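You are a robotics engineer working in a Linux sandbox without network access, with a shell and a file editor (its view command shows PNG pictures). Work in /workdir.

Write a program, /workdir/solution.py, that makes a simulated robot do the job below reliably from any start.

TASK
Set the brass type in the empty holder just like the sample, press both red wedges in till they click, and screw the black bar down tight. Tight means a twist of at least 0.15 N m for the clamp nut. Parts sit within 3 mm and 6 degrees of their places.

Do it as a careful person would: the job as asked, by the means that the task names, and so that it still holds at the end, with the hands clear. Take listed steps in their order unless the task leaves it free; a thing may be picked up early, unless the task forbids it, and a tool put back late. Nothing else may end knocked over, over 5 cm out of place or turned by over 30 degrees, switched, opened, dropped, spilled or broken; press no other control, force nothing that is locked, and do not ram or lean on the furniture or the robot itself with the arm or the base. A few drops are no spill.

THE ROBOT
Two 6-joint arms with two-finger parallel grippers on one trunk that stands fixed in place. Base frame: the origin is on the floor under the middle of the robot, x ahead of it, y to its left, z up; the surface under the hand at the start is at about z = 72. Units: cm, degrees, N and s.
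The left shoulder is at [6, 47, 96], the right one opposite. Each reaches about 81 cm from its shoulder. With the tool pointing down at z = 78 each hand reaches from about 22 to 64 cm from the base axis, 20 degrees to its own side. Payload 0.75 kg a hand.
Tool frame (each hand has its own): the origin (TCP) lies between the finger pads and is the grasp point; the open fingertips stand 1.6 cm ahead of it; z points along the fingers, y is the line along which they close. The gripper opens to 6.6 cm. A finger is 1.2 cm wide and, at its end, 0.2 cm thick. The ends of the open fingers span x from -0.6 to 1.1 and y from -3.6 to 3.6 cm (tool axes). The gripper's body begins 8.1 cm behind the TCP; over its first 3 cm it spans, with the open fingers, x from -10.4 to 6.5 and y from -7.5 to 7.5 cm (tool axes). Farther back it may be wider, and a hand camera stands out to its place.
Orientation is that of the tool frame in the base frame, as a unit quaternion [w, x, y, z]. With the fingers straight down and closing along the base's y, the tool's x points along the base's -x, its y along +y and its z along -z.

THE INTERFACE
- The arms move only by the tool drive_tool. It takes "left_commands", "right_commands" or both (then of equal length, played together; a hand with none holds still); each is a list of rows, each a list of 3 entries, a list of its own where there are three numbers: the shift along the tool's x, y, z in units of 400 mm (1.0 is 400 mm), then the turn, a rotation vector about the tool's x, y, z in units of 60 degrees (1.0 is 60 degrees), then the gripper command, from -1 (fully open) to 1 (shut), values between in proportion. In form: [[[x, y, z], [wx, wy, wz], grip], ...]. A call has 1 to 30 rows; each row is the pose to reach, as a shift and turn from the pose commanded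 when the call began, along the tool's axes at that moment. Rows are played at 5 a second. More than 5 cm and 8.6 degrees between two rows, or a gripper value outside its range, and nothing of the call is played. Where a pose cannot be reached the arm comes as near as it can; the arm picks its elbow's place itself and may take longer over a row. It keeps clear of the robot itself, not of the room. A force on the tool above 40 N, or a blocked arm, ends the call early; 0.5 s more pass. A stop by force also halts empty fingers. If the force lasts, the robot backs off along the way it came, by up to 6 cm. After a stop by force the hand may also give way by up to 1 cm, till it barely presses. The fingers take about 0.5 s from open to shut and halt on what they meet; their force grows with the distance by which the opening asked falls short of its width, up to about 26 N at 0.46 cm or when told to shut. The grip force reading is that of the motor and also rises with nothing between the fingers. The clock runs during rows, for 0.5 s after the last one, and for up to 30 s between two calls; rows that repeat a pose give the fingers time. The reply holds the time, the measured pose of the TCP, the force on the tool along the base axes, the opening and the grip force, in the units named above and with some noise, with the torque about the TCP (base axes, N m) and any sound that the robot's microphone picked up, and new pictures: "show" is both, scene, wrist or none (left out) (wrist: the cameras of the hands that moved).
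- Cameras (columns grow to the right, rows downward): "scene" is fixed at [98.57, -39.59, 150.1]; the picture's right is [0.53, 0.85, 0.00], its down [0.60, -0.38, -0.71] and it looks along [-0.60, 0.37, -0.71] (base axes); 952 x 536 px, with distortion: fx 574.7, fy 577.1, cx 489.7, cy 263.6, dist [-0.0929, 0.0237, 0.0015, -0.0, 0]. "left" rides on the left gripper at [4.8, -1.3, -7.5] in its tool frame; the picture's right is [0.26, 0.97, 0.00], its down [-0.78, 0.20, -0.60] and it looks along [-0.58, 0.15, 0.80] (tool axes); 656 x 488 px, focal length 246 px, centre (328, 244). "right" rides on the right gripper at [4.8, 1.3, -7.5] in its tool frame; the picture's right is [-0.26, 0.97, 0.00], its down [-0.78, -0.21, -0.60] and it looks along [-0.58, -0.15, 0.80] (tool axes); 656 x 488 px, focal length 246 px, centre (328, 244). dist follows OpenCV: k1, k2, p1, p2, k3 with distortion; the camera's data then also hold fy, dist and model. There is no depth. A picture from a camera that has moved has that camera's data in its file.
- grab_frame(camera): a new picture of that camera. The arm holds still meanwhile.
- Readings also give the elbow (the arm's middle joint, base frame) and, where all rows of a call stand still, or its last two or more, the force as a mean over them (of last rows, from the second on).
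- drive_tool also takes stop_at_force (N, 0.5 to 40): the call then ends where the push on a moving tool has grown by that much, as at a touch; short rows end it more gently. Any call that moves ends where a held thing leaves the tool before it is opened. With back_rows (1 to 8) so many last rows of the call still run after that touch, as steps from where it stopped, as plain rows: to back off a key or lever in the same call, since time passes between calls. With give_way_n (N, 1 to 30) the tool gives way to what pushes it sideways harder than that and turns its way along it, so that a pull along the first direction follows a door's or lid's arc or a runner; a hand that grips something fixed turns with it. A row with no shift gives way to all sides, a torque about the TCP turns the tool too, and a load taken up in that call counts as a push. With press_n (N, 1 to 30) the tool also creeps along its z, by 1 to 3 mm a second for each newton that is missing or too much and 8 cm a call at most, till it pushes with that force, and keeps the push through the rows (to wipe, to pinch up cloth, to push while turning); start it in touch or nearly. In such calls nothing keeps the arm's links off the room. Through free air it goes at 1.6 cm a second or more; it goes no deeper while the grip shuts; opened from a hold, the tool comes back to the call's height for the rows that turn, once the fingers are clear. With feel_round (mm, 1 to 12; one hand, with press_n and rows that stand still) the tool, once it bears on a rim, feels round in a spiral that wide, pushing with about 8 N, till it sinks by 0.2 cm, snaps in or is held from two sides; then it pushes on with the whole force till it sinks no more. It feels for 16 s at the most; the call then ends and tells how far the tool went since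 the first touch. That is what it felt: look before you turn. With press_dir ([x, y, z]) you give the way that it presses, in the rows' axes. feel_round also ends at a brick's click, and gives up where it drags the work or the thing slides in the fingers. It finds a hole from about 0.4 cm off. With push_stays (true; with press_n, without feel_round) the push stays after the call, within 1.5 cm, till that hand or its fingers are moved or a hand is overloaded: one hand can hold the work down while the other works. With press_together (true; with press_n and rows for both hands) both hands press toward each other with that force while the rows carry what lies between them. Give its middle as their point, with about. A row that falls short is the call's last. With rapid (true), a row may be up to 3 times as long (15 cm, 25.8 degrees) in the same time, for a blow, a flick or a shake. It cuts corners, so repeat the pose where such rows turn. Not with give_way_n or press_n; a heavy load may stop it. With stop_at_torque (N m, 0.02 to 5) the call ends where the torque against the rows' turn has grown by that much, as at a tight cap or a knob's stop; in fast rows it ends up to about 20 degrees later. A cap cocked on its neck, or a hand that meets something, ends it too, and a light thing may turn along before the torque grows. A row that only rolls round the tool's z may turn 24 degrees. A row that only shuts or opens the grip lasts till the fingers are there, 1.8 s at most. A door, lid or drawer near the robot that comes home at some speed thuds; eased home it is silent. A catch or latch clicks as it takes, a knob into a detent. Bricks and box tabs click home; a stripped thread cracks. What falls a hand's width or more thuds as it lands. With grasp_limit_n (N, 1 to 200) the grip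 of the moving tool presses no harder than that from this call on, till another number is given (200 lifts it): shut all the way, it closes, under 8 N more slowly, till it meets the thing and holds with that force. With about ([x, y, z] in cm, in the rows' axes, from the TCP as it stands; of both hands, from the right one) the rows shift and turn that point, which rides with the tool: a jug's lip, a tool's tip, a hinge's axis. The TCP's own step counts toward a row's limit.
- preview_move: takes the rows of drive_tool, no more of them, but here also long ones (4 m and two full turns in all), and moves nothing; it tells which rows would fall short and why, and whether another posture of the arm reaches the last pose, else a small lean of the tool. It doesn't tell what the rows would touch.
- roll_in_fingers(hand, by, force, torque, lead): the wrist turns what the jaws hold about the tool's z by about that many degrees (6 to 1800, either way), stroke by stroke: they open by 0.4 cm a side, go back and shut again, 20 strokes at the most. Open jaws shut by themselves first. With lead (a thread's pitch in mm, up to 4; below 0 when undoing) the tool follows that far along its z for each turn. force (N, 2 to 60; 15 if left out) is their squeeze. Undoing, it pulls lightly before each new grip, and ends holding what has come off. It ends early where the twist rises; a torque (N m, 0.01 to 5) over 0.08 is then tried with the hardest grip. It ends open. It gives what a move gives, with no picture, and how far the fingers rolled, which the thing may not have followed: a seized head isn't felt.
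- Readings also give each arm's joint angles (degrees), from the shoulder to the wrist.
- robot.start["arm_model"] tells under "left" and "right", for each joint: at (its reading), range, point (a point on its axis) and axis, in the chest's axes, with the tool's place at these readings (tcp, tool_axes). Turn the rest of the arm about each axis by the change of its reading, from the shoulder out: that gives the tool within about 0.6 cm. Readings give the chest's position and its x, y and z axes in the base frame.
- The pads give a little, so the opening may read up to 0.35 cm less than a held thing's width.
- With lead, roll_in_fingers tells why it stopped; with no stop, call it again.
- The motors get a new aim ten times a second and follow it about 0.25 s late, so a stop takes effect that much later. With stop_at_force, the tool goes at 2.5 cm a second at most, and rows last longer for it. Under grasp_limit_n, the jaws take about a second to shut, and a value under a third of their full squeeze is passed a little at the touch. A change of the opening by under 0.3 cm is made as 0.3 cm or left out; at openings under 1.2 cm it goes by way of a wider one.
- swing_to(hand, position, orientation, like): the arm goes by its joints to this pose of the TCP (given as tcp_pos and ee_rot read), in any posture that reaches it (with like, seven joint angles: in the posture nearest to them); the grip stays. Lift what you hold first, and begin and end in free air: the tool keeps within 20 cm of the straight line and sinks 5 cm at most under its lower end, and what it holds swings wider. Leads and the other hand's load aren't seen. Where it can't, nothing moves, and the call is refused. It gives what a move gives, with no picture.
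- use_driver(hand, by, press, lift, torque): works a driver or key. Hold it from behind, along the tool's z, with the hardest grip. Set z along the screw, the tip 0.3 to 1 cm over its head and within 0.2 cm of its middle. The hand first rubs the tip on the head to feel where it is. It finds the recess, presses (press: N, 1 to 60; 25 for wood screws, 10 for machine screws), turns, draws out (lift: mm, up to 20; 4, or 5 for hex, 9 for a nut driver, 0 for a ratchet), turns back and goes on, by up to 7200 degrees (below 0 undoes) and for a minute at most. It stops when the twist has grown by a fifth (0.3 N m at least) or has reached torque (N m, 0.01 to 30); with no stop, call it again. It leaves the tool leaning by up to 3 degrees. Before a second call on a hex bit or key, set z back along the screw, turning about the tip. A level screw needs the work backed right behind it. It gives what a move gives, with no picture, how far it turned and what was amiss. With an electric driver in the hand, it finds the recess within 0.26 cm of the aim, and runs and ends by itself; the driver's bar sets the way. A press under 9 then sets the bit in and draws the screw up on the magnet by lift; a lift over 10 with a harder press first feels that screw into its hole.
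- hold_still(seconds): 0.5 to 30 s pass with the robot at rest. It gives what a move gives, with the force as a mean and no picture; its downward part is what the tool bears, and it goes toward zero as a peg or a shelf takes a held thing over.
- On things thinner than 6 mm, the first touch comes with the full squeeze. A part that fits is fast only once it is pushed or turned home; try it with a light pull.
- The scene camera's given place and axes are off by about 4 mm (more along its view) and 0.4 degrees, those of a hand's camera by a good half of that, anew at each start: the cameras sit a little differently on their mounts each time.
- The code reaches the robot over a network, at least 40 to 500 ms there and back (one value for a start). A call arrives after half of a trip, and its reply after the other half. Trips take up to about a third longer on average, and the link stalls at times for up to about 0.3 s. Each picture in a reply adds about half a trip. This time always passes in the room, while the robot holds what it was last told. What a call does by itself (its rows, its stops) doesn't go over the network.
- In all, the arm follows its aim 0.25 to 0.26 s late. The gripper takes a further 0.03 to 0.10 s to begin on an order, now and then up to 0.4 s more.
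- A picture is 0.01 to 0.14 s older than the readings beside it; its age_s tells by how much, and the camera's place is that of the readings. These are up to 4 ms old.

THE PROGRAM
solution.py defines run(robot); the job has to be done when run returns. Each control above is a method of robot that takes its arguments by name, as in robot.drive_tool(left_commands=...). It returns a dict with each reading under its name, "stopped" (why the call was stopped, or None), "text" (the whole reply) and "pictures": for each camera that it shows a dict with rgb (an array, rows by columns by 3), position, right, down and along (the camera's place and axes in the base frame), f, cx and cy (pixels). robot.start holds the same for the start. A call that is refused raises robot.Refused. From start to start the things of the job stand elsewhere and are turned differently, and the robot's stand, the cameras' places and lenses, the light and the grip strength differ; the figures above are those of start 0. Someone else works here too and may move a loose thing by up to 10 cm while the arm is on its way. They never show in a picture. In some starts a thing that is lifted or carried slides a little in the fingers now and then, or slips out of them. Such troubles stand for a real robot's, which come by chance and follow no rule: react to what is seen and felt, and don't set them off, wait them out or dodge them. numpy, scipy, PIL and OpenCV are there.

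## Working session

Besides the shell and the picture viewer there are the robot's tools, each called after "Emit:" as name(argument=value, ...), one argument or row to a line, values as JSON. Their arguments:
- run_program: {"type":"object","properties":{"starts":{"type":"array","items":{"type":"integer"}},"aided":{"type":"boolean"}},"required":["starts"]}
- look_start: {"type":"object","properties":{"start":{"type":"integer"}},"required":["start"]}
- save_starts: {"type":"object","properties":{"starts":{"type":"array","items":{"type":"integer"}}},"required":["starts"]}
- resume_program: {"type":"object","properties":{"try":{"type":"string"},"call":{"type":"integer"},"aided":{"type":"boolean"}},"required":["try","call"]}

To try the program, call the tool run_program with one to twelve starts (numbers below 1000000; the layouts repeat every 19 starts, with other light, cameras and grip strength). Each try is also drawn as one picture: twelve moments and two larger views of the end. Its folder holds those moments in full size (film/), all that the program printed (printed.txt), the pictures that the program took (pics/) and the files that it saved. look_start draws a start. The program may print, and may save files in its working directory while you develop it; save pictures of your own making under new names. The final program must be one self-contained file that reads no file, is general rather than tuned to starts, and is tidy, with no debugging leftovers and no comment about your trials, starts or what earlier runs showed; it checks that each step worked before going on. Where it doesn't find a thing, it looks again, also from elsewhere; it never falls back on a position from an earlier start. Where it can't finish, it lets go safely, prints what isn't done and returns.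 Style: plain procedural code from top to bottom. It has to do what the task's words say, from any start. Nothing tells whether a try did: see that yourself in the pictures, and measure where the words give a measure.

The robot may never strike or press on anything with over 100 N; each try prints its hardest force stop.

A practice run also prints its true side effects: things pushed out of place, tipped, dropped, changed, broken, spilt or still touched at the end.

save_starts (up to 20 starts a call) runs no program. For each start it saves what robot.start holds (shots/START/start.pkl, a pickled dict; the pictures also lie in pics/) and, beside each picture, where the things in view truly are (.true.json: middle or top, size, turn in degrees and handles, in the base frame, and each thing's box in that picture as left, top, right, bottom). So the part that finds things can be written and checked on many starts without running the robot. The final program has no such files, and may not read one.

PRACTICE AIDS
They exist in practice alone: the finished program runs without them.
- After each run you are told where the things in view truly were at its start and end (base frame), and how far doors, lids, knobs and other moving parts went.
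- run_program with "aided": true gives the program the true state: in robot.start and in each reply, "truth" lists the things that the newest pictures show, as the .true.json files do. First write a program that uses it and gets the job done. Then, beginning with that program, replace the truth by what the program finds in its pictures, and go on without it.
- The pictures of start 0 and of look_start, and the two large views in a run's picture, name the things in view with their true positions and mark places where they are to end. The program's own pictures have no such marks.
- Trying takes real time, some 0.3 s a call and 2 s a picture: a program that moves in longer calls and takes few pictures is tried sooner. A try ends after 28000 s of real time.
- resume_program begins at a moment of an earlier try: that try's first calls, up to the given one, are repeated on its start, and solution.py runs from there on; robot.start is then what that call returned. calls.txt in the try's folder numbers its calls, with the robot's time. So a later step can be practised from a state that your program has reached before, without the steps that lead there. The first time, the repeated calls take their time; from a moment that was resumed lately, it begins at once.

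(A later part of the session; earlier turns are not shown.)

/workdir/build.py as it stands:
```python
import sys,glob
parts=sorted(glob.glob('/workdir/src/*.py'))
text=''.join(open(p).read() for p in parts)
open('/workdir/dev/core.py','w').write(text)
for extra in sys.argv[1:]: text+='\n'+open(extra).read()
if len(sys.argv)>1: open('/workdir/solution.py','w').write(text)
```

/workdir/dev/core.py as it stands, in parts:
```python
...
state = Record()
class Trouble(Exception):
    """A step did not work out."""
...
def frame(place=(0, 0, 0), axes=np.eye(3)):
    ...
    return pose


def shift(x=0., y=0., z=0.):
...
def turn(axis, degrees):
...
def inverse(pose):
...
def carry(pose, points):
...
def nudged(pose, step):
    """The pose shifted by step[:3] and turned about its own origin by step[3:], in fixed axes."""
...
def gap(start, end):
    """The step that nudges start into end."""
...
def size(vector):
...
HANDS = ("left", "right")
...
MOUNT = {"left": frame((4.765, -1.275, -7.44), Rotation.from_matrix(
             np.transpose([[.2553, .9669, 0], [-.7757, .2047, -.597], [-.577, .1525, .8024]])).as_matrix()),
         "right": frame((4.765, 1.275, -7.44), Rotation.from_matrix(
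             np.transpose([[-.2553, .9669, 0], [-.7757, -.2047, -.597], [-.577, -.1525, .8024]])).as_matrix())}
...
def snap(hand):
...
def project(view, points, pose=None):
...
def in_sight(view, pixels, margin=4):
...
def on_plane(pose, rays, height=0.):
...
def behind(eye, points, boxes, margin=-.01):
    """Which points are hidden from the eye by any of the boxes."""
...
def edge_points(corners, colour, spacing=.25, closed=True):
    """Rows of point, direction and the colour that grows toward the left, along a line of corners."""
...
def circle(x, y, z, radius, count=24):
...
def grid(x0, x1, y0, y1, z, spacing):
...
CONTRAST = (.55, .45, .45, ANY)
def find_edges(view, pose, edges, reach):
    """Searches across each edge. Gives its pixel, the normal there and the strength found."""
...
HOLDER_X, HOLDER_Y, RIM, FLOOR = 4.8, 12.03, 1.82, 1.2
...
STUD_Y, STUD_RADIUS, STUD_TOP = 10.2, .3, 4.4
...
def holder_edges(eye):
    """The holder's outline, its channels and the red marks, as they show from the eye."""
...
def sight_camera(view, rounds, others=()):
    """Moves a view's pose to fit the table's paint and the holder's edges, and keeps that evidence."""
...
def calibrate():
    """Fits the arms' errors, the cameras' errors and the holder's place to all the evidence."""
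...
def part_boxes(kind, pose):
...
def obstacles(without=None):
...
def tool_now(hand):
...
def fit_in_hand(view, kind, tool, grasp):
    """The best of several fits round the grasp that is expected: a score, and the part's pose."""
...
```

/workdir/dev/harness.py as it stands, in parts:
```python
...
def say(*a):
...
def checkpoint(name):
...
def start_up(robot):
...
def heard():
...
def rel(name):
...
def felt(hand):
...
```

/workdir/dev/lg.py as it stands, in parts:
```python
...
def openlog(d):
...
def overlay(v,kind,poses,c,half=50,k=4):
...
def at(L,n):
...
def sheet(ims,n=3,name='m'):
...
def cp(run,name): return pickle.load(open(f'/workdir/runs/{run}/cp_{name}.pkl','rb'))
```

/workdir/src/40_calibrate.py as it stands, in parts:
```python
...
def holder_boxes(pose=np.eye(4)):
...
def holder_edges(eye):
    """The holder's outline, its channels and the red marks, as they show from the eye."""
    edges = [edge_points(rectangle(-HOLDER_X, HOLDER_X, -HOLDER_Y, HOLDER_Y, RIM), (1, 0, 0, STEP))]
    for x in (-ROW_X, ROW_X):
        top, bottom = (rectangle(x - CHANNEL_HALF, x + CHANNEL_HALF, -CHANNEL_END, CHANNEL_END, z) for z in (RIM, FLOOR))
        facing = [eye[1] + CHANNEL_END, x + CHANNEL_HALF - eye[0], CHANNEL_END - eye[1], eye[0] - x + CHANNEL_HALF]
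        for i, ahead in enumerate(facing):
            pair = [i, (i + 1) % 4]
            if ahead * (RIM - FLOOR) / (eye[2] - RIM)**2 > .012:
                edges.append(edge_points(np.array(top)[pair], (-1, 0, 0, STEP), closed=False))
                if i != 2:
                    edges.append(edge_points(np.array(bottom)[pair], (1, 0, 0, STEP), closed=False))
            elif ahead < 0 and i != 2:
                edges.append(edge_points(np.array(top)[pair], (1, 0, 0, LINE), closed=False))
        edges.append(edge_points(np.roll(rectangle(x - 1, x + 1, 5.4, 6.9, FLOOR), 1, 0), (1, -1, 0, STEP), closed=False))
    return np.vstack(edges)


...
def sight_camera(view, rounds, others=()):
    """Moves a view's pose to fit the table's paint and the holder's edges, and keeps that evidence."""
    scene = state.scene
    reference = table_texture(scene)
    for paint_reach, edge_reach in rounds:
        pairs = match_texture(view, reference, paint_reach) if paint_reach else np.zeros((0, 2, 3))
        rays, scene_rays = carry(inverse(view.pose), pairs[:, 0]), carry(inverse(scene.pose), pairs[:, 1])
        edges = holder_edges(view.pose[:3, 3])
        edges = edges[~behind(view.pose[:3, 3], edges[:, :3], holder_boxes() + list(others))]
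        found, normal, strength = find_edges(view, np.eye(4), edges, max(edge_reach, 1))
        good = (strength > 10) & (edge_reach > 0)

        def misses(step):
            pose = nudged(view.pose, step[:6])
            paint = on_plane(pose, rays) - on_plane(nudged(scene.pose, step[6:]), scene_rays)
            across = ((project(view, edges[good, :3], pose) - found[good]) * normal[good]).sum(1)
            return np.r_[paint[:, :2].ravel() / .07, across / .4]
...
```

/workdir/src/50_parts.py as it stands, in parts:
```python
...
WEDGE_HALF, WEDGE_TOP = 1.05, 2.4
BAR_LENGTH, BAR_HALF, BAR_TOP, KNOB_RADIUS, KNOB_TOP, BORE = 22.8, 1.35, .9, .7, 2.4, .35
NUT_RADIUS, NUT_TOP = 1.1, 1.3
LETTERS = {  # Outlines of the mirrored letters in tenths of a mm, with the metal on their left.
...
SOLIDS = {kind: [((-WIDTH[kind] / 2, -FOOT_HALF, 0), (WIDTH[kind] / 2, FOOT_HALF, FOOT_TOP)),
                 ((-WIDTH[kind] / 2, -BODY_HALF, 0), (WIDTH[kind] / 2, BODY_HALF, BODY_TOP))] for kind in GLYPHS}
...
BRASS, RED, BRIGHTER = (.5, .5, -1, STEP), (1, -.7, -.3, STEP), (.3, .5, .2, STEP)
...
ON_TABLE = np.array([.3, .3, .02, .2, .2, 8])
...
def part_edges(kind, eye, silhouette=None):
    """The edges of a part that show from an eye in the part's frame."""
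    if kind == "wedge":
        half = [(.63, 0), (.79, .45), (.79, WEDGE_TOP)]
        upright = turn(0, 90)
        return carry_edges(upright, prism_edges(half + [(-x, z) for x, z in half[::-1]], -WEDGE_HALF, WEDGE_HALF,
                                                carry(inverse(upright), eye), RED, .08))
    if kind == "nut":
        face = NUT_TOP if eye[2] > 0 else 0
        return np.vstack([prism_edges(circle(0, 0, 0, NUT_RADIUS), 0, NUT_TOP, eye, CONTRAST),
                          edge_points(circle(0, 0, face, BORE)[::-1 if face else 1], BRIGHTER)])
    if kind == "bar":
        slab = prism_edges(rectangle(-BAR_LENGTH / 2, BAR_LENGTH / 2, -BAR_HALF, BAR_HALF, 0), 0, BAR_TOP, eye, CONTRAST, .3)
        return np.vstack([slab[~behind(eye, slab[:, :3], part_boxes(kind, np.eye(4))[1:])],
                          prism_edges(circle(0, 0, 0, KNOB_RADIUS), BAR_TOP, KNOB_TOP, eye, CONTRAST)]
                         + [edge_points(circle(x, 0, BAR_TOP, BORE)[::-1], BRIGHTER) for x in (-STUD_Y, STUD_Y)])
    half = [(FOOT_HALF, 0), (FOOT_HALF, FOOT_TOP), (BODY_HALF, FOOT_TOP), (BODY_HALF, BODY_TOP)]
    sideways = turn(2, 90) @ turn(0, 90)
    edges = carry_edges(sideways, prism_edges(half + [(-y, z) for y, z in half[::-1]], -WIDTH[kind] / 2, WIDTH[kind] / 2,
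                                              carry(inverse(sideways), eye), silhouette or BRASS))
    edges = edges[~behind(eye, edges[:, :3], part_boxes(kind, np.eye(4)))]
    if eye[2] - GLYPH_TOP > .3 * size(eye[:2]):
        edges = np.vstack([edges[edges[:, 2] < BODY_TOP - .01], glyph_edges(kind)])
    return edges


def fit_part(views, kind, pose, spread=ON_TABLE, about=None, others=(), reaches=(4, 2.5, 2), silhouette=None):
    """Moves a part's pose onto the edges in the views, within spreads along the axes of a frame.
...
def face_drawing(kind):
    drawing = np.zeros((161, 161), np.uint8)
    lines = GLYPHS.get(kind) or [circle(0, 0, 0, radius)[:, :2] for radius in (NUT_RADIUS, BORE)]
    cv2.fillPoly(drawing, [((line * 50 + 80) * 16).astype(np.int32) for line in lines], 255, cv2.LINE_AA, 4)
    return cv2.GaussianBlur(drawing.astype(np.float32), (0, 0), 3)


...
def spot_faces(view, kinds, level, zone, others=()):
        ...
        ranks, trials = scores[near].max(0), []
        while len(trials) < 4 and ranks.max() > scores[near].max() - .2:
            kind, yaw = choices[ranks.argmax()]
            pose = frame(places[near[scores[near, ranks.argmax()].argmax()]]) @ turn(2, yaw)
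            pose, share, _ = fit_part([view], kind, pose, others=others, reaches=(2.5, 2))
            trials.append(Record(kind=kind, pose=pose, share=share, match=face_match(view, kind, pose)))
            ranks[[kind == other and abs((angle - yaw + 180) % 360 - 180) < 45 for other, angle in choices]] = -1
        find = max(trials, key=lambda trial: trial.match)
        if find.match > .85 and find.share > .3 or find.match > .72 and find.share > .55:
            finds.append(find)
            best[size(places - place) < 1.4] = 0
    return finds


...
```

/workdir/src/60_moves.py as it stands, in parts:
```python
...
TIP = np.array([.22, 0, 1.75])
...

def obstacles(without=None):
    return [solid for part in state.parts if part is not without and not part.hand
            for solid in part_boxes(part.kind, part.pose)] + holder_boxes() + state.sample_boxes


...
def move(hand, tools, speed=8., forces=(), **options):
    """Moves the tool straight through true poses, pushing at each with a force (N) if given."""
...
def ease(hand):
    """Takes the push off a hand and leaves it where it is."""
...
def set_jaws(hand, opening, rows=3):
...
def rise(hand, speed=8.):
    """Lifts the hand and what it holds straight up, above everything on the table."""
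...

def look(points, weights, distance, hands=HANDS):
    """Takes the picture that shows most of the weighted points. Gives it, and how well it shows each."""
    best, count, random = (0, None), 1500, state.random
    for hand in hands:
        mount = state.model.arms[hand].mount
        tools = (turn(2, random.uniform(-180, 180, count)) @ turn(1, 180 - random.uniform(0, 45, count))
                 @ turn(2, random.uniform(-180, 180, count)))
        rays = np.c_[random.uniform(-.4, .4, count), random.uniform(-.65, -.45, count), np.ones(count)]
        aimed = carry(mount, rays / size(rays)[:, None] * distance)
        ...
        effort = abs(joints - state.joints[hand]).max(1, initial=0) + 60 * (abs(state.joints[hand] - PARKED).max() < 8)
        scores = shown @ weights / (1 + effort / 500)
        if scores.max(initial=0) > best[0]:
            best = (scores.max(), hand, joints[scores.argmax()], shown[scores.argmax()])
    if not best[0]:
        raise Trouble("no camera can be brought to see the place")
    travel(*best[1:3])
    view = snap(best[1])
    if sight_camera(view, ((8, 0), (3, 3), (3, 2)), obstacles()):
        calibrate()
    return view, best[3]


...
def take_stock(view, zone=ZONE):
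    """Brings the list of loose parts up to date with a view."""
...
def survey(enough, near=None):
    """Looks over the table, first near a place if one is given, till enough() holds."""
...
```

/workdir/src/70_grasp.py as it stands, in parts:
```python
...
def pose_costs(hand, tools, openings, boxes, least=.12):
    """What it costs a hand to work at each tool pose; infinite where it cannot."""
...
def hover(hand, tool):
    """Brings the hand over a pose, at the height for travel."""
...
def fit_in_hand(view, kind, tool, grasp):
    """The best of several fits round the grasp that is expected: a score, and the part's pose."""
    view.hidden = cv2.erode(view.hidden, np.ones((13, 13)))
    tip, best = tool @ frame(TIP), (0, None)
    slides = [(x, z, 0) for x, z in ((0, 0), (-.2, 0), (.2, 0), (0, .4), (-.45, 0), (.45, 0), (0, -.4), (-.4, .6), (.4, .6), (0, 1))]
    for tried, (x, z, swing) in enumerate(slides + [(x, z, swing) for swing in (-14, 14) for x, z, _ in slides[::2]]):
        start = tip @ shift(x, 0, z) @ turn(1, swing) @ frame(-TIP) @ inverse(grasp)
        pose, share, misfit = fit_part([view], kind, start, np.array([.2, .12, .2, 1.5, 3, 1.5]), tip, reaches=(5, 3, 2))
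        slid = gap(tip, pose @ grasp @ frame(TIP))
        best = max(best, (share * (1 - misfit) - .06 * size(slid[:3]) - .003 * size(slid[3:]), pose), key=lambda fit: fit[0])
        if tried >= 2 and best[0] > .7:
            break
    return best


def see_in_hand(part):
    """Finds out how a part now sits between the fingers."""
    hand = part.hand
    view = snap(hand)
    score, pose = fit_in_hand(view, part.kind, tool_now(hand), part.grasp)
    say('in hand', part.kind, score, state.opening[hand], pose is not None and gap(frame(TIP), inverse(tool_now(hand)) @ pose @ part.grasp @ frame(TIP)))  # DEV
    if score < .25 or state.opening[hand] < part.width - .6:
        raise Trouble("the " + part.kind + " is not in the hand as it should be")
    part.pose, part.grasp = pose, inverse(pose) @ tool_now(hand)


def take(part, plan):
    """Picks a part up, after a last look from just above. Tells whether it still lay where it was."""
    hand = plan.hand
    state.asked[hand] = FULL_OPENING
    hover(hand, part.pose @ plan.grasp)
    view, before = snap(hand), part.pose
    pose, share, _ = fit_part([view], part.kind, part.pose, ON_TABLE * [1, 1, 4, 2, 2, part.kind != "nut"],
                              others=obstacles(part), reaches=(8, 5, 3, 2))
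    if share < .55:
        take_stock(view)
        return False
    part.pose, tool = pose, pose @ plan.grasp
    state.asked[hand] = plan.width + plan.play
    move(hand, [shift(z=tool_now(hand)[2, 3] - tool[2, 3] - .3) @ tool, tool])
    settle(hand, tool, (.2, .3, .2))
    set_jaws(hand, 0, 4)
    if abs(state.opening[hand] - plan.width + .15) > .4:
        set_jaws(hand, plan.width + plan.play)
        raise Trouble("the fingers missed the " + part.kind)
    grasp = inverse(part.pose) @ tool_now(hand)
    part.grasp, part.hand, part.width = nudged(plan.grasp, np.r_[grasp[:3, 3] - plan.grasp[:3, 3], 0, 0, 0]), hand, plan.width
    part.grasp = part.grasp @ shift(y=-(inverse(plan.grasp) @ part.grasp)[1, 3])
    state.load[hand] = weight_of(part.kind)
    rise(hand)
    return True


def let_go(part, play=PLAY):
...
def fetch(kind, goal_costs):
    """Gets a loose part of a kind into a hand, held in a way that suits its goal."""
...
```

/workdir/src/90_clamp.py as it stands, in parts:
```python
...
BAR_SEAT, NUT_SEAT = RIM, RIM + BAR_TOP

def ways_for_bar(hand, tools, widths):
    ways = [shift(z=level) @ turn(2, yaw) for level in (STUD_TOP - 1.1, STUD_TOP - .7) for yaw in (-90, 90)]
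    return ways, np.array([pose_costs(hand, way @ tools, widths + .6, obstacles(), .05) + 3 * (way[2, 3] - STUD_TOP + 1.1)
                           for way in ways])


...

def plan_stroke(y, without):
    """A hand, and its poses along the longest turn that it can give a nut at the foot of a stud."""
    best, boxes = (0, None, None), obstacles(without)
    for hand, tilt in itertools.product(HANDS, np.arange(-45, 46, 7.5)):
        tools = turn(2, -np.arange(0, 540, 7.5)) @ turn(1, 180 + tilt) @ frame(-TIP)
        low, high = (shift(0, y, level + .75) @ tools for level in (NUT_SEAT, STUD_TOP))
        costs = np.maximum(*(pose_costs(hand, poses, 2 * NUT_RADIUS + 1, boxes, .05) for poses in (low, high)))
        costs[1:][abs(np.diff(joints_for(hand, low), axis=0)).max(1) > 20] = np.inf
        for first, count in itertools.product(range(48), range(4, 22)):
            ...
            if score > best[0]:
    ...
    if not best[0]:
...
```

View /workdir/v/m.png

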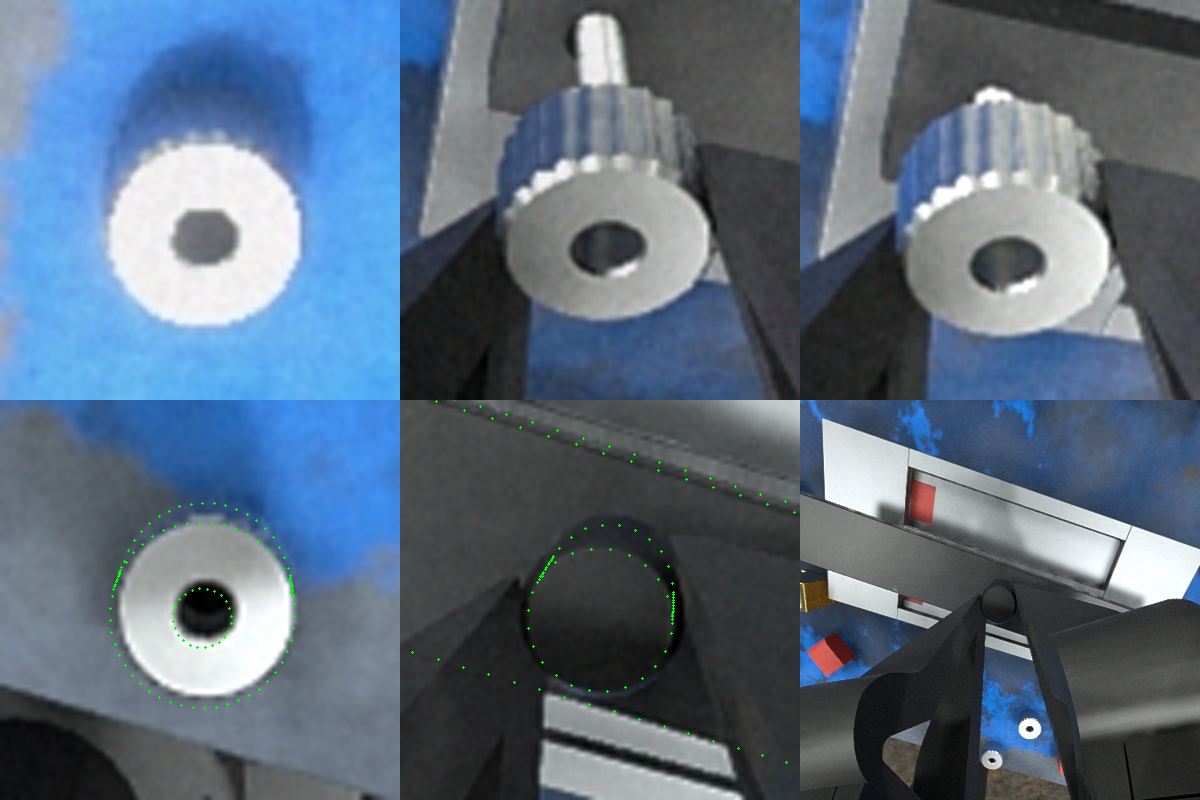

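```bash
cd /workdir; python - <<'E'
p='src/50_parts.py';s=open(p).read()
s=s.replace("= 22.8, 1.35, .9, .7, 2.4, .35","= 22.8, 1.35, .9, .8, 2.4, .36").replace("NUT_RADIUS, NUT_TOP = 1.1, 1.3","NUT_RADIUS, NUT_FACE, NUT_TOP = 1.08, 1., 1.3")
a=s.index('        face = NUT_TOP if eye');b=s.index('    if kind == "bar":\n        slab')
s=s[:a]+'''        return np.vstack([edge_points(circle(0, 0, NUT_TOP, NUT_FACE, 60), CONTRAST),
                          edge_points(circle(0, 0, NUT_TOP, BORE, 30)[::-1], BRIGHTER)])
'''+s[b:]
s=s.replace("for radius in (NUT_RADIUS, BORE)]","for radius in (NUT_FACE, BORE)]")
open(p,'w').write(s)
E
python build.py; cat > dev/t23.py <<'E'
from lg import *
def radii(v,pose):
    out=[]
    e=part_edges('nut',None);f,n,st=find_edges(v,pose,e,2.5)
    rays=np.c_[(f-v.centre)/v.focal,np.ones(len(f))];pts=on_plane(inverse(pose)@v.pose,rays,NUT_TOP);r=size(pts[:,:2])
    return np.percentile(r[:60][st[:60]>9],[25,50,75]),np.percentile(r[60:][st[60:]>9],[25,50,75])
for run,ns,ps in (('019_start3',range(41,64,2),[(-12.85,-24.89,0)]),('019_start1',(43,50,56,68),[(-15.35,-2.99,0),(-10.74,-5.45,0)])):
    L=openlog(run)
    for n in list(ns)[:4]:
        v=at(L,n)
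        for p in ps:
            pose,sh,mf=fit_part([v],'nut',frame(p),ON_TABLE*[1,1,4,2,2,0],reaches=(8,5,3,2))
            if sh>.3: print(run,n,pose[:3,3],round(sh,2),round(mf,2),np.round(radii(v,pose),3).ravel()*100)
L=openlog('019_start3')
part=[p for p in cp('019_start3','nut')['parts'] if p.hand][0]
for n in (67,70,86):
    v=at(L,n);tool=tool_now(v.hand);sc,pose=fit_in_hand(v,'nut',tool,part.grasp@shift(-.29,-.13,.4));print(n,sc,gap(frame((0,-10.2,0)),pose),np.round(radii(v,pose),3).ravel()*100)
for run,ns in (('019_start1',(20,25,31)),('019_start3',(20,25,33))):
    L=openlog(run);part=[p for p in cp(run,'bar')['parts'] if p.hand][0]
    for n in ns:
        v=at(L,n);tool=tool_now(v.hand);sc,pose=fit_in_hand(v,'bar',tool,part.grasp)
        e=[e for e in L if e['n']>=n and e.get('pictures')][0]
        print(run,n,round(sc,2),carry(pose,(0,0,1.2)),np.degrees([np.arctan2(pose[1,0],pose[0,0]),np.arcsin(pose[2,0]),np.arcsin(pose[2,1])]),[(t['centre'],t['yaw'],t['tilt']) for t in e['truth'] if 'bar' in t['name']])
E
python dev/t23.py
```

```text
019_start3 41 [-12.85 -24.89   0.05] 0.97 0.28 [101.5 102.3 103.   31.6  33.3  33.9]
019_start3 43 [-12.88 -24.9    0.06] 0.94 0.25 [101.7 102.2 102.9  31.7  33.8  34.5]
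019_start3 45 [-12.88 -24.89   0.05] 0.97 0.29 [101.7 102.6 103.6  31.7  33.9  34.8]
019_start3 47 [-12.87 -24.88   0.05] 0.96 0.27 [101.7 102.5 103.3  31.6  33.9  34.3]
019_start1 43 [-15.26  -2.99   0.03] 1.0 0.09 [100.7 101.4 101.9  33.6  34.2  34.7]
019_start1 43 [-10.78  -5.41   0.06] 1.0 0.19 [101.7 102.1 102.7  34.4  35.   35.3]
019_start1 50 [-15.35  -2.99   0.04] 1.0 0.12 [100.9 101.4 101.8  32.7  34.3  34.9]
019_start1 50 [-10.88  -5.43   0.04] 0.96 0.16 [101.2 101.5 101.9  31.7  34.   34.8]
019_start1 56 [-15.25  -3.01   0.04] 0.97 0.14 [101.2 101.6 102.   34.   34.4  35. ]
019_start1 56 [-10.77  -5.44   0.06] 1.0 0.21 [102.  102.3 102.9  34.5  35.2  35.4]
019_start1 68 [-15.34  -2.96   0.04] 0.99 0.17 [101.2 101.5 101.7  31.7  33.6  34.5]
019_start1 68 [-10.86  -5.39   0.03] 0.87 0.25 [100.7 101.4 102.6  29.6  34.   34.6]
67 0.7280772894180376 [-0.11 -0.07  6.08 -0.26 -0.02 89.64] [ 99.7 100.2 100.7  36.1  36.7  37.3]
70 0.746461965965073 [-0.45 -0.13  5.2  -0.62 -1.1  89.96] [ 99.4 100.2 100.9  35.9  36.7  37.1]
86 0.762135432663555 [-0.04 -0.24  4.52 -0.94 -1.82 89.7 ] [ 99.4 100.2 100.7  34.9  36.3  36.5]
019_start1 20 0.6 [-0.07 -0.14  6.83] [-91.12  -0.7    2.21] [([47.3, -1.2, 78.8], 89.0, 1)]
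019_start1 25 0.61 [-0.1  -0.11  5.75] [-90.67  -0.92   3.61] [([47.2, -1.2, 77.7], 89.0, 1)]
019_start1 31 0.44 [0.06 0.25 4.65] [-90.99   5.64  -7.12] [([47.3, -0.9, 76.6], 89.0, 8)]
019_start3 20 0.69 [-0.34 -0.09  6.72] [90.93  0.   -0.23] [([57.2, -6.3, 78.8], -89.0, 0)]
019_start3 25 0.69 [-0.2   0.05  5.71] [90.96  0.46 -0.5 ] [([57.4, -6.1, 77.7], -89.0, 0)]
019_start3 33 0.6 [-0.04  0.12  4.52] [90.52 -1.16  0.22] [([57.5, -6.0, 76.6], -90.0, 2)]
```

```bash
cd /workdir; cat > dev/t23.py <<'E'
from lg import *
L=openlog('019_start3')
part=[p for p in cp('019_start3','nut')['parts'] if p.hand][0]
for n in (67,70,86):
    v=at(L,n);p0=v.pose.copy();tool=tool_now(v.hand);sc,pose=fit_in_hand(v,'nut',tool,part.grasp@shift(-.29,-.13,.4))
    v=at(L,n);ok=sight_camera(v,((5,3),(3,2)),part_boxes('bar',shift(z=RIM)@turn(2,90))+part_boxes('nut',pose));print(n,ok,gap(p0,v.pose),gap(frame((0,-10.2,0)),v.pose@inverse(p0)@pose)[:3],pose[:3,3]-p0[:3,3])
ims=[]
for run,ns in (('019_start1',(25,31)),('019_start3',(25,33))):
    L=openlog(run);part=[p for p in cp(run,'bar')['parts'] if p.hand][0]
    for n in ns:
        v=at(L,n);tool=tool_now(v.hand);sc,pose=fit_in_hand(v,'bar',tool,part.grasp)
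        im=(255*(v.image/255)**.6).astype(np.uint8)
        e=part_edges('bar',carry(inverse(pose),v.pose[:3,3]));px=project(v,carry(pose,e[:,:3]))
        for p in px[in_sight(v,px)]: im[int(p[1]+.5),int(p[0]+.5)]=(0,255,0)
        ims.append(im[:400])
sheet(ims,2)
E
python dev/t23.py
```

```text
67 True [ 0.16 -0.12  0.06 -0.27  0.63  0.02] [-0.05 -0.23  6.06] [ 6.37  2.16 -8.48]
70 True [ 0.21 -0.22 -0.41  0.87  0.26  0.12] [-0.29 -0.21  4.8 ] [ 6.51  2.28 -8.28]
86 True [ 0.15 -0.2  -0.41  0.81  0.22  0.13] [ 0.08 -0.31  4.12] [ 6.63  2.31 -8.19]
```

View /workdir/v/m.png

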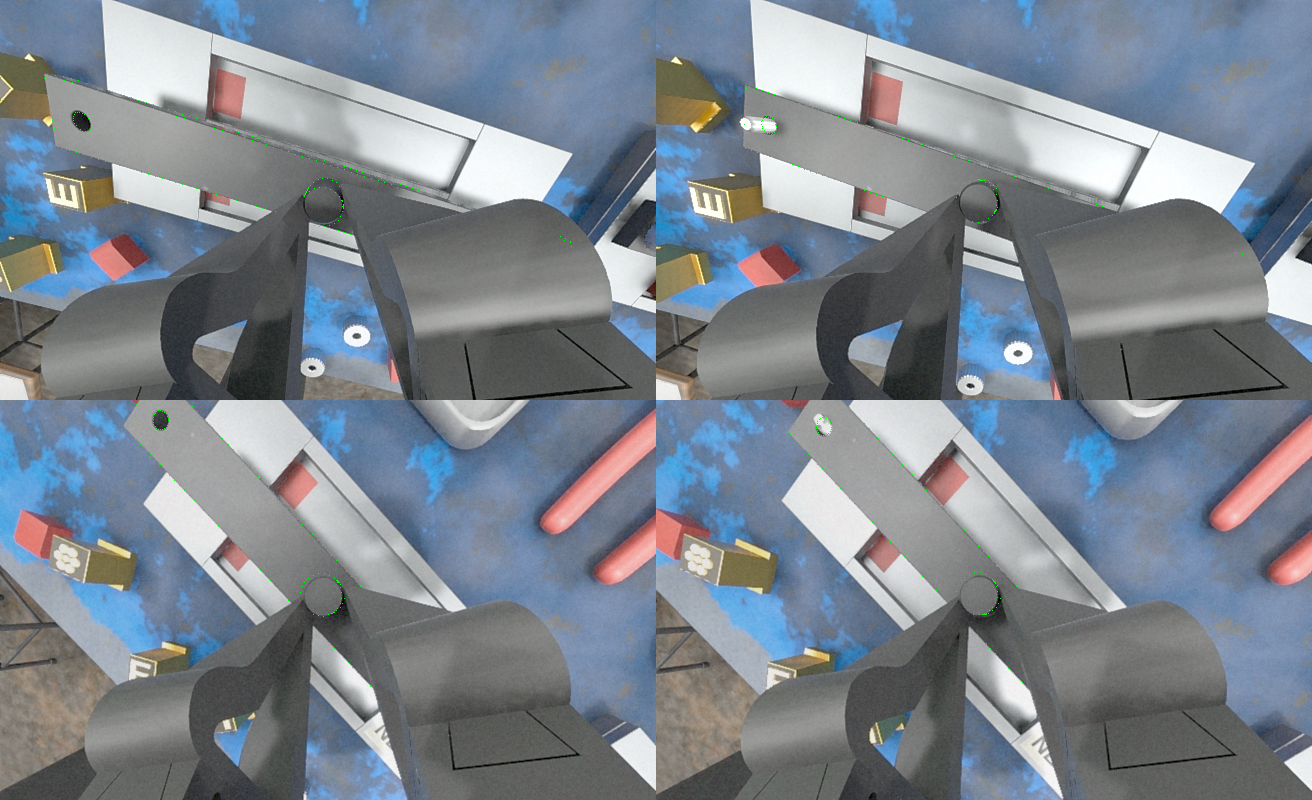

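```bash
cd /workdir; python - <<'E'
p='src/50_parts.py';s=open(p).read()
s=s.replace("NUT_RADIUS, NUT_FACE, NUT_TOP = 1.08, 1., 1.3","NUT_RADIUS, NUT_FACE, NUT_TOP = 1.08, 1.01, 1.3")
s=s.replace('''    if kind == "wedge":
        half = [(.63, 0)''','''    if kind == "holder":
        return holder_edges(eye)
    if kind == "wedge":
        half = [(.63, 0)''')
open(p,'w').write(s)
E
python build.py; cat > dev/t23.py <<'E'
from lg import *
ims=[]
for run,kind,name,ns,site in (('019_start3','nut','nut',(67,70,86),(57.5,-6,72)),('019_start3','bar','bar',(20,25,33),(57.5,-6,72)),('019_start1','bar','bar',(20,25,31),(47.35,-1.05,72)),('016_start0','wedge','wedge',(20,),(52.5,-1,72))):
    L=openlog(run);S=cp(run,name);state.parts=S['parts'];part=[p for p in S['parts'] if p.hand][0]
    for n in ns:
        v=at(L,n);tool=tool_now(v.hand);sc,pose=fit_in_hand(v,kind,tool,part.grasp@(shift(-.29,-.13,.4) if kind=='nut' else np.eye(4)))
        v=at(L,n);h,sh,mf=fit_part([v],'holder',np.eye(4),np.array([.15,.15,.15,.25,.25,.25]),frame(pose[:3,3]),obstacles()+part_boxes(kind,pose),(5,3,2))
        e=[e for e in L if e['n']>=n and e.get('pictures')][0];c=(0,0,SOLIDS[kind][-1][1][2]/2)
        t=min([t for t in e['truth'] if kind in t['name']],key=lambda t:-t['centre'][2])
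        print(run,kind,n,'%.2f %.2f %.2f'%(sc,sh,mf),'model',carry(pose,c),'local',carry(inverse(h)@pose,c),'true',np.subtract(t['centre'],site),gap(np.eye(4),h)[3:])
        if n in (70,):ims.append(overlay(v,'holder',[h],(328,200),200,1.5))
sheet(ims)
E
python dev/t23.py
```

```text
019_start3 nut 67 0.73 0.00 1.00 model [ -0.08 -10.26   6.7 ] local [ -0.08 -10.26   6.7 ] true [ -0.3 -10.4   6.6] [0. 0. 0.]
019_start3 nut 70 0.74 0.00 1.00 model [ -0.4  -10.31   5.78] local [ -0.4  -10.31   5.78] true [ -0.6 -10.5   5.7] [0. 0. 0.]
019_start3 nut 86 0.76 0.00 1.00 model [  0.01 -10.43   5.1 ] local [  0.01 -10.43   5.1 ] true [ -0.3 -10.6   5. ] [0. 0. 0.]
019_start3 bar 20 0.69 0.00 1.00 model [-0.34 -0.09  6.72] local [-0.34 -0.09  6.72] true [-0.3 -0.3  6.8] [0. 0. 0.]
019_start3 bar 25 0.69 0.00 1.00 model [-0.2   0.05  5.71] local [-0.2   0.05  5.71] true [-0.1 -0.1  5.7] [0. 0. 0.]
019_start3 bar 33 0.60 0.00 1.00 model [-0.04  0.12  4.52] local [-0.04  0.12  4.52] true [0.  0.  4.6] [0. 0. 0.]
019_start1 bar 20 0.60 0.00 1.00 model [-0.07 -0.14  6.83] local [-0.07 -0.14  6.83] true [-0.05 -0.15  6.8 ] [0. 0. 0.]
019_start1 bar 25 0.61 0.00 1.00 model [-0.1  -0.11  5.75] local [-0.1  -0.11  5.75] true [-0.15 -0.15  5.7 ] [0. 0. 0.]
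019_start1 bar 31 0.44 0.00 1.00 model [0.06 0.25 4.65] local [0.06 0.25 4.65] true [-0.05  0.15  4.6 ] [0. 0. 0.]
016_start0 wedge 20 0.62 0.00 1.00 model [-2.71  6.12  7.08] local [-2.71  6.12  7.08] true [-2.8  6.2  7.3] [0. 0. 0.]
```

```bash
cd /workdir; python - <<'E'
p='src/40_calibrate.py';s=open(p).read()
s=s.replace('''closed=False))
    return np.vstack(edges)


def build_model''','''closed=False))
    edges = np.vstack(edges)
    return edges[~behind(eye, edges[:, :3], holder_boxes())]


def build_model''').replace("holder_boxes() + list(others))]","others)]")
open(p,'w').write(s)
p='src/60_moves.py';s=open(p).read()
s=s.replace('''def obstacles(without=None):
    return [solid for part in state.parts if part is not without and not part.hand
            for solid in part_boxes(part.kind, part.pose)] + holder_boxes() + state.sample_boxes
''','''def all_boxes(parts):
    return [solid for part in parts for solid in part_boxes(part.kind, part.pose)]


def obstacles(without=None):
    return all_boxes(part for part in state.parts if part is not without and not part.hand) + holder_boxes() + state.sample_boxes
''')
open(p,'w').write(s)
E
python build.py; sed -i 's/obstacles()+part_boxes(kind,pose)/all_boxes(p for p in state.parts if not p.hand)+part_boxes(kind,pose)/' dev/t23.py; python dev/t23.py
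```

```text
019_start3 nut 67 0.73 0.65 0.18 model [ -0.08 -10.26   6.7 ] local [ -0.06 -10.44   6.63] true [ -0.3 -10.4   6.6] [ 0.02  0.01 -0.04]
019_start3 nut 70 0.74 0.64 0.27 model [ -0.4  -10.31   5.78] local [ -0.3  -10.48   5.7 ] true [ -0.6 -10.5   5.7] [-0.05 -0.04 -0.02]
019_start3 nut 86 0.76 0.57 0.21 model [  0.01 -10.43   5.1 ] local [  0.07 -10.48   5.  ] true [ -0.3 -10.6   5. ] [0.11 0.02 0.01]
019_start3 bar 20 0.69 0.99 0.02 model [-0.34 -0.09  6.72] local [-0.28 -0.14  6.74] true [-0.3 -0.3  6.8] [ 0.13 -0.04  0.16]
019_start3 bar 25 0.69 0.99 0.03 model [-0.2   0.05  5.71] local [-0.15 -0.01  5.71] true [-0.1 -0.1  5.7] [ 0.14 -0.05  0.17]
019_start3 bar 33 0.60 0.98 0.03 model [-0.04  0.12  4.52] local [-0.01  0.07  4.54] true [0.  0.  4.6] [ 0.14 -0.02  0.12]
019_start1 bar 20 0.60 0.99 0.03 model [-0.07 -0.14  6.83] local [-0.27 -0.2   6.69] true [-0.05 -0.15  6.8 ] [ 0.28 -0.04  0.07]
019_start1 bar 25 0.61 0.99 0.03 model [-0.1  -0.11  5.75] local [-0.34 -0.17  5.63] true [-0.15 -0.15  5.7 ] [ 0.28 -0.06  0.08]
019_start1 bar 31 0.44 0.98 0.04 model [0.06 0.25 4.65] local [-0.15  0.19  4.54] true [-0.05  0.15  4.6 ] [ 0.31 -0.03  0.06]
016_start0 wedge 20 0.62 0.98 0.03 model [-2.71  6.12  7.08] local [-2.75  6.12  7.03] true [-2.8  6.2  7.3] [-0.01 -0.06 -0.01]
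```

View /workdir/v/m.png

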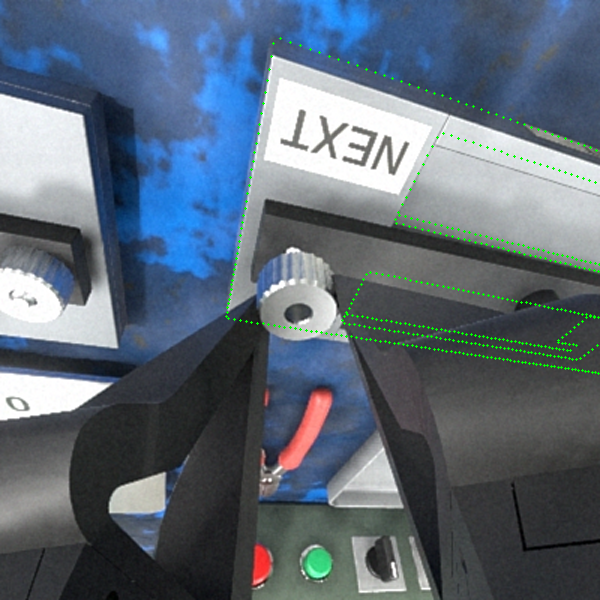

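```bash
cd /workdir; sed -i 's/,(5,3,2))/,(12,7,4,2))/; s/np.array(\[.15,.15,.15,.25,.25,.25\])/np.array([.25,.25,.2,.4,.4,.4])/' dev/t23.py; python dev/t23.py
```

```text
019_start3 nut 67 0.73 1.00 0.04 model [ -0.08 -10.26   6.7 ] local [ -0.31 -10.44   6.63] true [ -0.3 -10.4   6.6] [ 0.01 -0.   -0.06]
019_start3 nut 70 0.74 1.00 0.05 model [ -0.4  -10.31   5.78] local [ -0.64 -10.48   5.7 ] true [ -0.6 -10.5   5.7] [-0.09 -0.03 -0.04]
019_start3 nut 86 0.76 0.98 0.05 model [  0.01 -10.43   5.1 ] local [ -0.25 -10.65   5.02] true [ -0.3 -10.6   5. ] [-0.12 -0.06 -0.09]
019_start3 bar 20 0.69 0.99 0.02 model [-0.34 -0.09  6.72] local [-0.27 -0.13  6.74] true [-0.3 -0.3  6.8] [ 0.17 -0.1   0.16]
019_start3 bar 25 0.69 0.99 0.02 model [-0.2   0.05  5.71] local [-0.15 -0.01  5.71] true [-0.1 -0.1  5.7] [ 0.17 -0.11  0.17]
019_start3 bar 33 0.60 0.98 0.03 model [-0.04  0.12  4.52] local [-0.01  0.07  4.54] true [0.  0.  4.6] [ 0.17 -0.05  0.12]
019_start1 bar 20 0.60 0.99 0.02 model [-0.07 -0.14  6.83] local [-0.27 -0.19  6.69] true [-0.05 -0.15  6.8 ] [ 0.33 -0.05  0.08]
019_start1 bar 25 0.61 0.99 0.03 model [-0.1  -0.11  5.75] local [-0.33 -0.16  5.63] true [-0.15 -0.15  5.7 ] [ 0.31 -0.08  0.09]
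019_start1 bar 31 0.44 0.98 0.03 model [0.06 0.25 4.65] local [-0.15  0.19  4.54] true [-0.05  0.15  4.6 ] [ 0.34 -0.04  0.06]
016_start0 wedge 20 0.62 0.98 0.03 model [-2.71  6.12  7.08] local [-2.74  6.12  7.03] true [-2.8  6.2  7.3] [-0.   -0.1  -0.01]
```

```bash
cd /workdir; python - <<'E'
p='src/50_parts.py';s=open(p).read()
s=s.replace("if find.match > .85 and find.share > .3 or find.match > .72 and find.share > .55:","if find.match > .72 and find.share > (.75 if find.kind == \"nut\" else .3 if find.match > .85 else .55):")
open(p,'w').write(s)
p='src/60_moves.py';s=open(p).read()
s=s.replace('''def look(points,''','''def sight_holder(view, near):
    """Moves a view's pose so that it is exact near a point of the holder, if enough of that shows."""
    others = all_boxes(state.parts)
    pose, share, _ = fit_part([view], "holder", np.eye(4), np.array([.25, .25, .2, .4, .4, .4]), frame(near), others, (12, 7, 4, 2))
    say('holder', share, gap(frame(near), pose @ frame(near)))  # DEV
    if share > .8:
        view.pose = exact = inverse(pose) @ view.pose
        if sight_camera(view, ((3, 2),), others):
            calibrate()
        view.pose = exact


def look(points,''').replace("if sight_camera(view, ((8, 0), (3, 3), (3, 2)), obstacles()):","if sight_camera(view, ((8, 0), (3, 3), (3, 2)), all_boxes(state.parts) + state.sample_boxes):")
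open(p,'w').write(s)
p='src/70_grasp.py';s=open(p).read()
a=s.index('def see_in_hand');b=s.index('def take(')
s=s[:a]+'''def see_in_hand(part, over_holder=False):
    """Finds out how a part now sits between the fingers. Over the holder, the grasp takes up the arm's error too."""
    hand = part.hand
    view = snap(hand)
    score, part.pose = fit_in_hand(view, part.kind, tool_now(hand), part.grasp)
    say('in hand', part.kind, score, state.opening[hand], gap(frame(TIP), inverse(tool_now(hand)) @ part.pose @ part.grasp @ frame(TIP)))  # DEV
    if score < .25 or state.opening[hand] < part.width - .6:
        raise Trouble("the " + part.kind + " is not in the hand as it should be")
    if over_holder:
        seen = inverse(view.pose) @ part.pose
        sight_holder(view, part.pose[:3, 3])
        part.pose = view.pose @ seen
    part.grasp = inverse(part.pose) @ tool_now(hand)


def sight_costs(hand, tools):
    """What it costs that the hand's camera looks at the fingertips aslant and not from straight above."""
    ray = tools[..., :3, :3] @ (TIP - MOUNT[hand][:3, 3])
    return 15 * (1 + ray[..., 2] / size(ray))


'''+s[b:]
s=s.replace("    view.hidden = cv2.erode(view.hidden, np.ones((13, 13)))\n    tip, best = tool @ frame(TIP), (0, None)","    view = Record(**{**vars(view), \"hidden\": cv2.erode(view.hidden, np.ones((13, 13)))})\n    tip, best = tool @ frame(TIP), (-1, None)")
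open(p,'w').write(s)
p='src/90_clamp.py';s=open(p).read()
a=s.index('def ways_for_bar');b=s.index('def plan_stroke')
s=s[:a]+'''def ways_onto_studs(kind, y, hand, tools, widths):
    """Poses of the bar or a nut just on its studs, and what each costs with each grasp."""
    ways = shift(0, y, STUD_TOP - .8) @ turn(2, np.arange(90, 450, 180 if kind == "bar" else 15))
    tools = ways[:, None] @ tools
    return ways, pose_costs(hand, tools, widths + .8, obstacles(), .05) + sight_costs(hand, tools)


def feel_down(part, goal, reach):
    """Lowers the bar or a nut onto the studs, circling so that their tips find the holes."""
    hand, phase = part.hand, state.random.uniform(0, 7, 2)
    angles, depths = np.arange(14) * 1.1, np.linspace(.95, .25, 14)
    yaws = np.sin(.62 * angles + phase[1]) * 5 * reach * (part.kind == "bar")
    steps = np.c_[reach * np.cos(angles + phase[0]), reach * np.sin(angles + phase[0]), depths, 0 * yaws, 0 * yaws, yaws]
    move(hand, [shift(z=1.2) @ goal @ part.grasp], 6.)
    move(hand, list(nudged(goal, steps) @ part.grasp) + [goal @ part.grasp], 5.5 * reach, rest=2)


'''+s[b:]
open(p,'w').write(s)
E
cat > dev/e7.py <<'E'
def count(kind): return sum(p.kind == kind for p in state.parts)
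def trials(kind, y, n):
    part = fetch(kind, lambda hand, tools, widths: ways_onto_studs(kind, y, hand, tools, widths)[1].min(0)); hand = part.hand
    ways, costs = ways_onto_studs(kind, y, hand, part.grasp[None], np.array([part.width])); goal = ways[costs.argmin()]
    hover(hand, goal @ part.grasp); see_in_hand(part, True); checkpoint(kind)
    for k in range(n + 8):
        r = (.08, .15)[k % 2]
        feel_down(part, goal, r); h = heard(); f = felt(hand); z = (tool_now(hand) @ inverse(part.grasp))[2, 3]
        see_in_hand(part, True); tops = carry(part.pose, [(-STUD_Y, 0, 0), (STUD_Y, 0, 0)] if kind == 'bar' else [(0, 0, 0)])[:, 2]
        say('TRY', kind, r, float(z), tops, gap(goal, part.pose), h, *f, rel(kind)[-30:])
        if k >= n - 1 and tops.max() < STUD_TOP - .25: break
        move(hand, [shift(z=1.9) @ tool_now(hand)], 4.); see_in_hand(part, True)
    ease(hand); let_go(part, .8); h = heard(); rise(hand); set_jaws(hand, 6.6); snap(hand); part.placed = True; say('released', h, rel(kind))
    return part
def main(robot):
    start_up(robot)
    survey(lambda: count('bar') and count('nut') > 1, np.array([-8, -20, 2.]))
    for hand in HANDS: take_stock(look(grid(0, 0, -10, 10, 2, 2)[0], np.ones(11), 20, [hand])[0])
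    checkpoint('survey')
    trials('bar', 0, 8).pose = shift(z=RIM) @ turn(2, 90)
    checkpoint('nuts')
    trials('nut', -STUD_Y, 1).pose = shift(0, -STUD_Y, NUT_SEAT)
    checkpoint('screw')
E
python build.py dev/harness.py dev/e7.py
```

```text
(no output)
```

Emit:
run_program(
  starts=[1,3],
  aided=true,
)

```text
start 1: the program ran to its end; ended at 125 s after 48 calls; force stops 0; side effects: ty bar is still touched; picture: runs/020_start1/film.png
truly, at the start (base frame, cm): letter k type middle [38.2, 29.0, 73.6], turned 27.0 degrees; letter e type middle [55.3, 38.6, 73.6], turned -100.0 degrees; letter e type middle [42.8, 12.6, 73.6], turned -177.0 degrees; letter p type middle [55.8, 33.7, 73.6], turned 156.0 degrees; letter s type middle [42.9, 27.2, 73.6], turned 11.0 degrees; flower type middle [44.3, 36.4, 73.6], turned 82.0 degrees; letter w type middle [39.0, 2.7, 73.6], turned -70.0 degrees; letter a type middle [47.2, 15.8, 73.6], turned 137.0 degrees; letter r type middle [48.9, 39.0, 73.6], turned 88.0 degrees; letter m type middle [47.7, 27.1, 73.6], turned -2.0 degrees; flower type middle [35.7, 18.2, 73.6], turned 4.0 degrees; clamp bar middle [41.5, -31.4, 73.2], turned -92.0 degrees; red wedge middle [34.5, -11.2, 72.8], turned 21.0 degrees; clamp nut middle [32.1, -4.1, 72.7], turned 33.0 degrees; red wedge middle [37.8, 11.8, 72.8], turned 44.0 degrees; clamp nut middle [36.5, -6.5, 72.7], turned 23.0 degrees
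truly, at the end (base frame, cm): letter k type middle [38.2, 29.0, 73.6], turned 27.0 degrees; letter e type middle [55.3, 38.6, 73.6], turned -100.0 degrees; letter e type middle [42.8, 12.6, 73.6], turned -177.0 degrees; letter p type middle [55.8, 33.7, 73.6], turned 156.0 degrees; letter s type middle [42.9, 27.2, 73.6], turned 11.0 degrees; flower type middle [44.3, 36.4, 73.6], turned 82.0 degrees; letter w type middle [39.0, 2.7, 73.6], turned -70.0 degrees; letter a type middle [47.2, 15.8, 73.6], turned 137.0 degrees; letter r type middle [48.9, 39.0, 73.6], turned 88.0 degrees; letter m type middle [47.7, 27.1, 73.6], turned -2.0 degrees; flower type middle [35.7, 18.2, 73.6], turned 4.0 degrees; clamp bar middle [47.0, -1.3, 77.1], turned 92.0 degrees; red wedge middle [37.8, 11.8, 72.8], turned 44.0 degrees; gasket ring middle [62.9, 4.2, 72.7]; pliers middle [67.2, -8.3, 72.8], turned 5.0 degrees; gasket ring middle [62.2, 12.0, 72.7]
Traceback (most recent call last):
  File "solution.py", line 1497, in run
    try: main(Spy(robot))
         ~~~~^^^^^^^^^^^^
  File "solution.py", line 1540, in main
    trials('bar', 0, 8).pose = shift(z=RIM) @ turn(2, 90)
    ~~~~~~^^^^^^^^^^^^^
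  File "solution.py", line 1528, in trials
    feel_down(part, goal, r); h = heard(); f = felt(hand); z = (tool_now(hand) @ inverse(part.grasp))[2, 3]
    ~~~~~~~~~^^^^^^^^^^^^^^^
  File "solution.py", line 1446, in feel_down
    move(hand, [shift(z=1.2) @ goal @ part.grasp], 6.)
    ~~~~^^^^^^^^^^^^^^^^^^^^^^^^^^^^^^^^^^^^^^^^^^^^^^
  File "solution.py", line 921, in move
    raise Trouble("a pose is out of reach")
<run_path>.Trouble: a pose is out of reach

start 3: the program ran to its end; ended at 117 s after 45 calls; force stops 0; side effects: ty bar is still touched; picture: runs/020_start3/film.png
truly, at the start (base frame, cm): letter k type middle [47.2, -6.5, 73.6], turned -32.0 degrees; letter e type middle [45.5, -1.2, 73.6], turned 123.0 degrees; letter e type middle [46.1, 28.8, 73.6], turned -161.0 degrees; letter p type middle [41.9, 22.2, 73.6], turned -179.0 degrees; letter s type middle [50.7, 24.7, 73.6], turned 175.0 degrees; flower type middle [58.2, 16.1, 73.6], turned -18.0 degrees; letter w type middle [57.1, 32.5, 73.6], turned 178.0 degrees; letter a type middle [63.9, 17.3, 73.6], turned -30.0 degrees; letter r type middle [58.9, 21.6, 73.6], turned -71.0 degrees; letter m type middle [48.9, 33.8, 73.6], turned 38.0 degrees; flower type middle [47.4, 6.4, 73.6], turned -66.0 degrees; clamp bar middle [49.6, -33.4, 73.2], turned -87.0 degrees; red wedge middle [57.9, 10.7, 72.8], turned 41.0 degrees; clamp nut middle [45.6, -14.2, 72.7], turned 94.0 degrees; red wedge middle [45.3, 11.1, 72.8], turned -165.0 degrees; clamp nut middle [44.8, -30.7, 72.7], turned -20.0 degrees
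truly, at the end (base frame, cm): letter k type middle [47.2, -6.5, 73.6], turned -32.0 degrees; letter e type middle [45.5, -1.2, 73.6], turned 123.0 degrees; letter e type middle [46.1, 28.8, 73.6], turned -161.0 degrees; letter s type middle [50.7, 24.7, 73.6], turned 175.0 degrees; flower type middle [58.2, 16.1, 73.6], turned -18.0 degrees; letter w type middle [57.1, 32.5, 73.6], turned 178.0 degrees; letter a type middle [63.9, 17.3, 73.6], turned -30.0 degrees; letter r type middle [58.9, 21.6, 73.6], turned -71.0 degrees; letter m type middle [48.9, 33.8, 73.6], turned 38.0 degrees; flower type middle [47.4, 6.4, 73.6], turned -66.0 degrees; clamp bar middle [57.0, -6.2, 76.9], turned -88.0 degrees; red wedge middle [57.9, 10.7, 72.8], turned 41.0 degrees; clamp nut middle [45.6, -14.2, 72.7], turned 94.0 degrees; red wedge middle [45.3, 11.1, 72.8], turned -165.0 degrees; clamp nut middle [44.8, -30.7, 72.7], turned -20.0 degrees; gasket ring middle [72.9, -0.8, 72.7]
Traceback (most recent call last):
  File "solution.py", line 1497, in run
    try: main(Spy(robot))
         ~~~~^^^^^^^^^^^^
  File "solution.py", line 1540, in main
    trials('bar', 0, 8).pose = shift(z=RIM) @ turn(2, 90)
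    ~~~~~~^^^^^^^^^^^^^
  File "solution.py", line 1528, in trials
    feel_down(part, goal, r); h = heard(); f = felt(hand); z = (tool_now(hand) @ inverse(part.grasp))[2, 3]
    ~~~~~~~~~^^^^^^^^^^^^^^^
  File "solution.py", line 1446, in feel_down
    move(hand, [shift(z=1.2) @ goal @ part.grasp], 6.)
    ~~~~^^^^^^^^^^^^^^^^^^^^^^^^^^^^^^^^^^^^^^^^^^^^^^
  File "solution.py", line 921, in move
    raise Trouble("a pose is out of reach")
<run_path>.Trouble: a pose is out of reach
```

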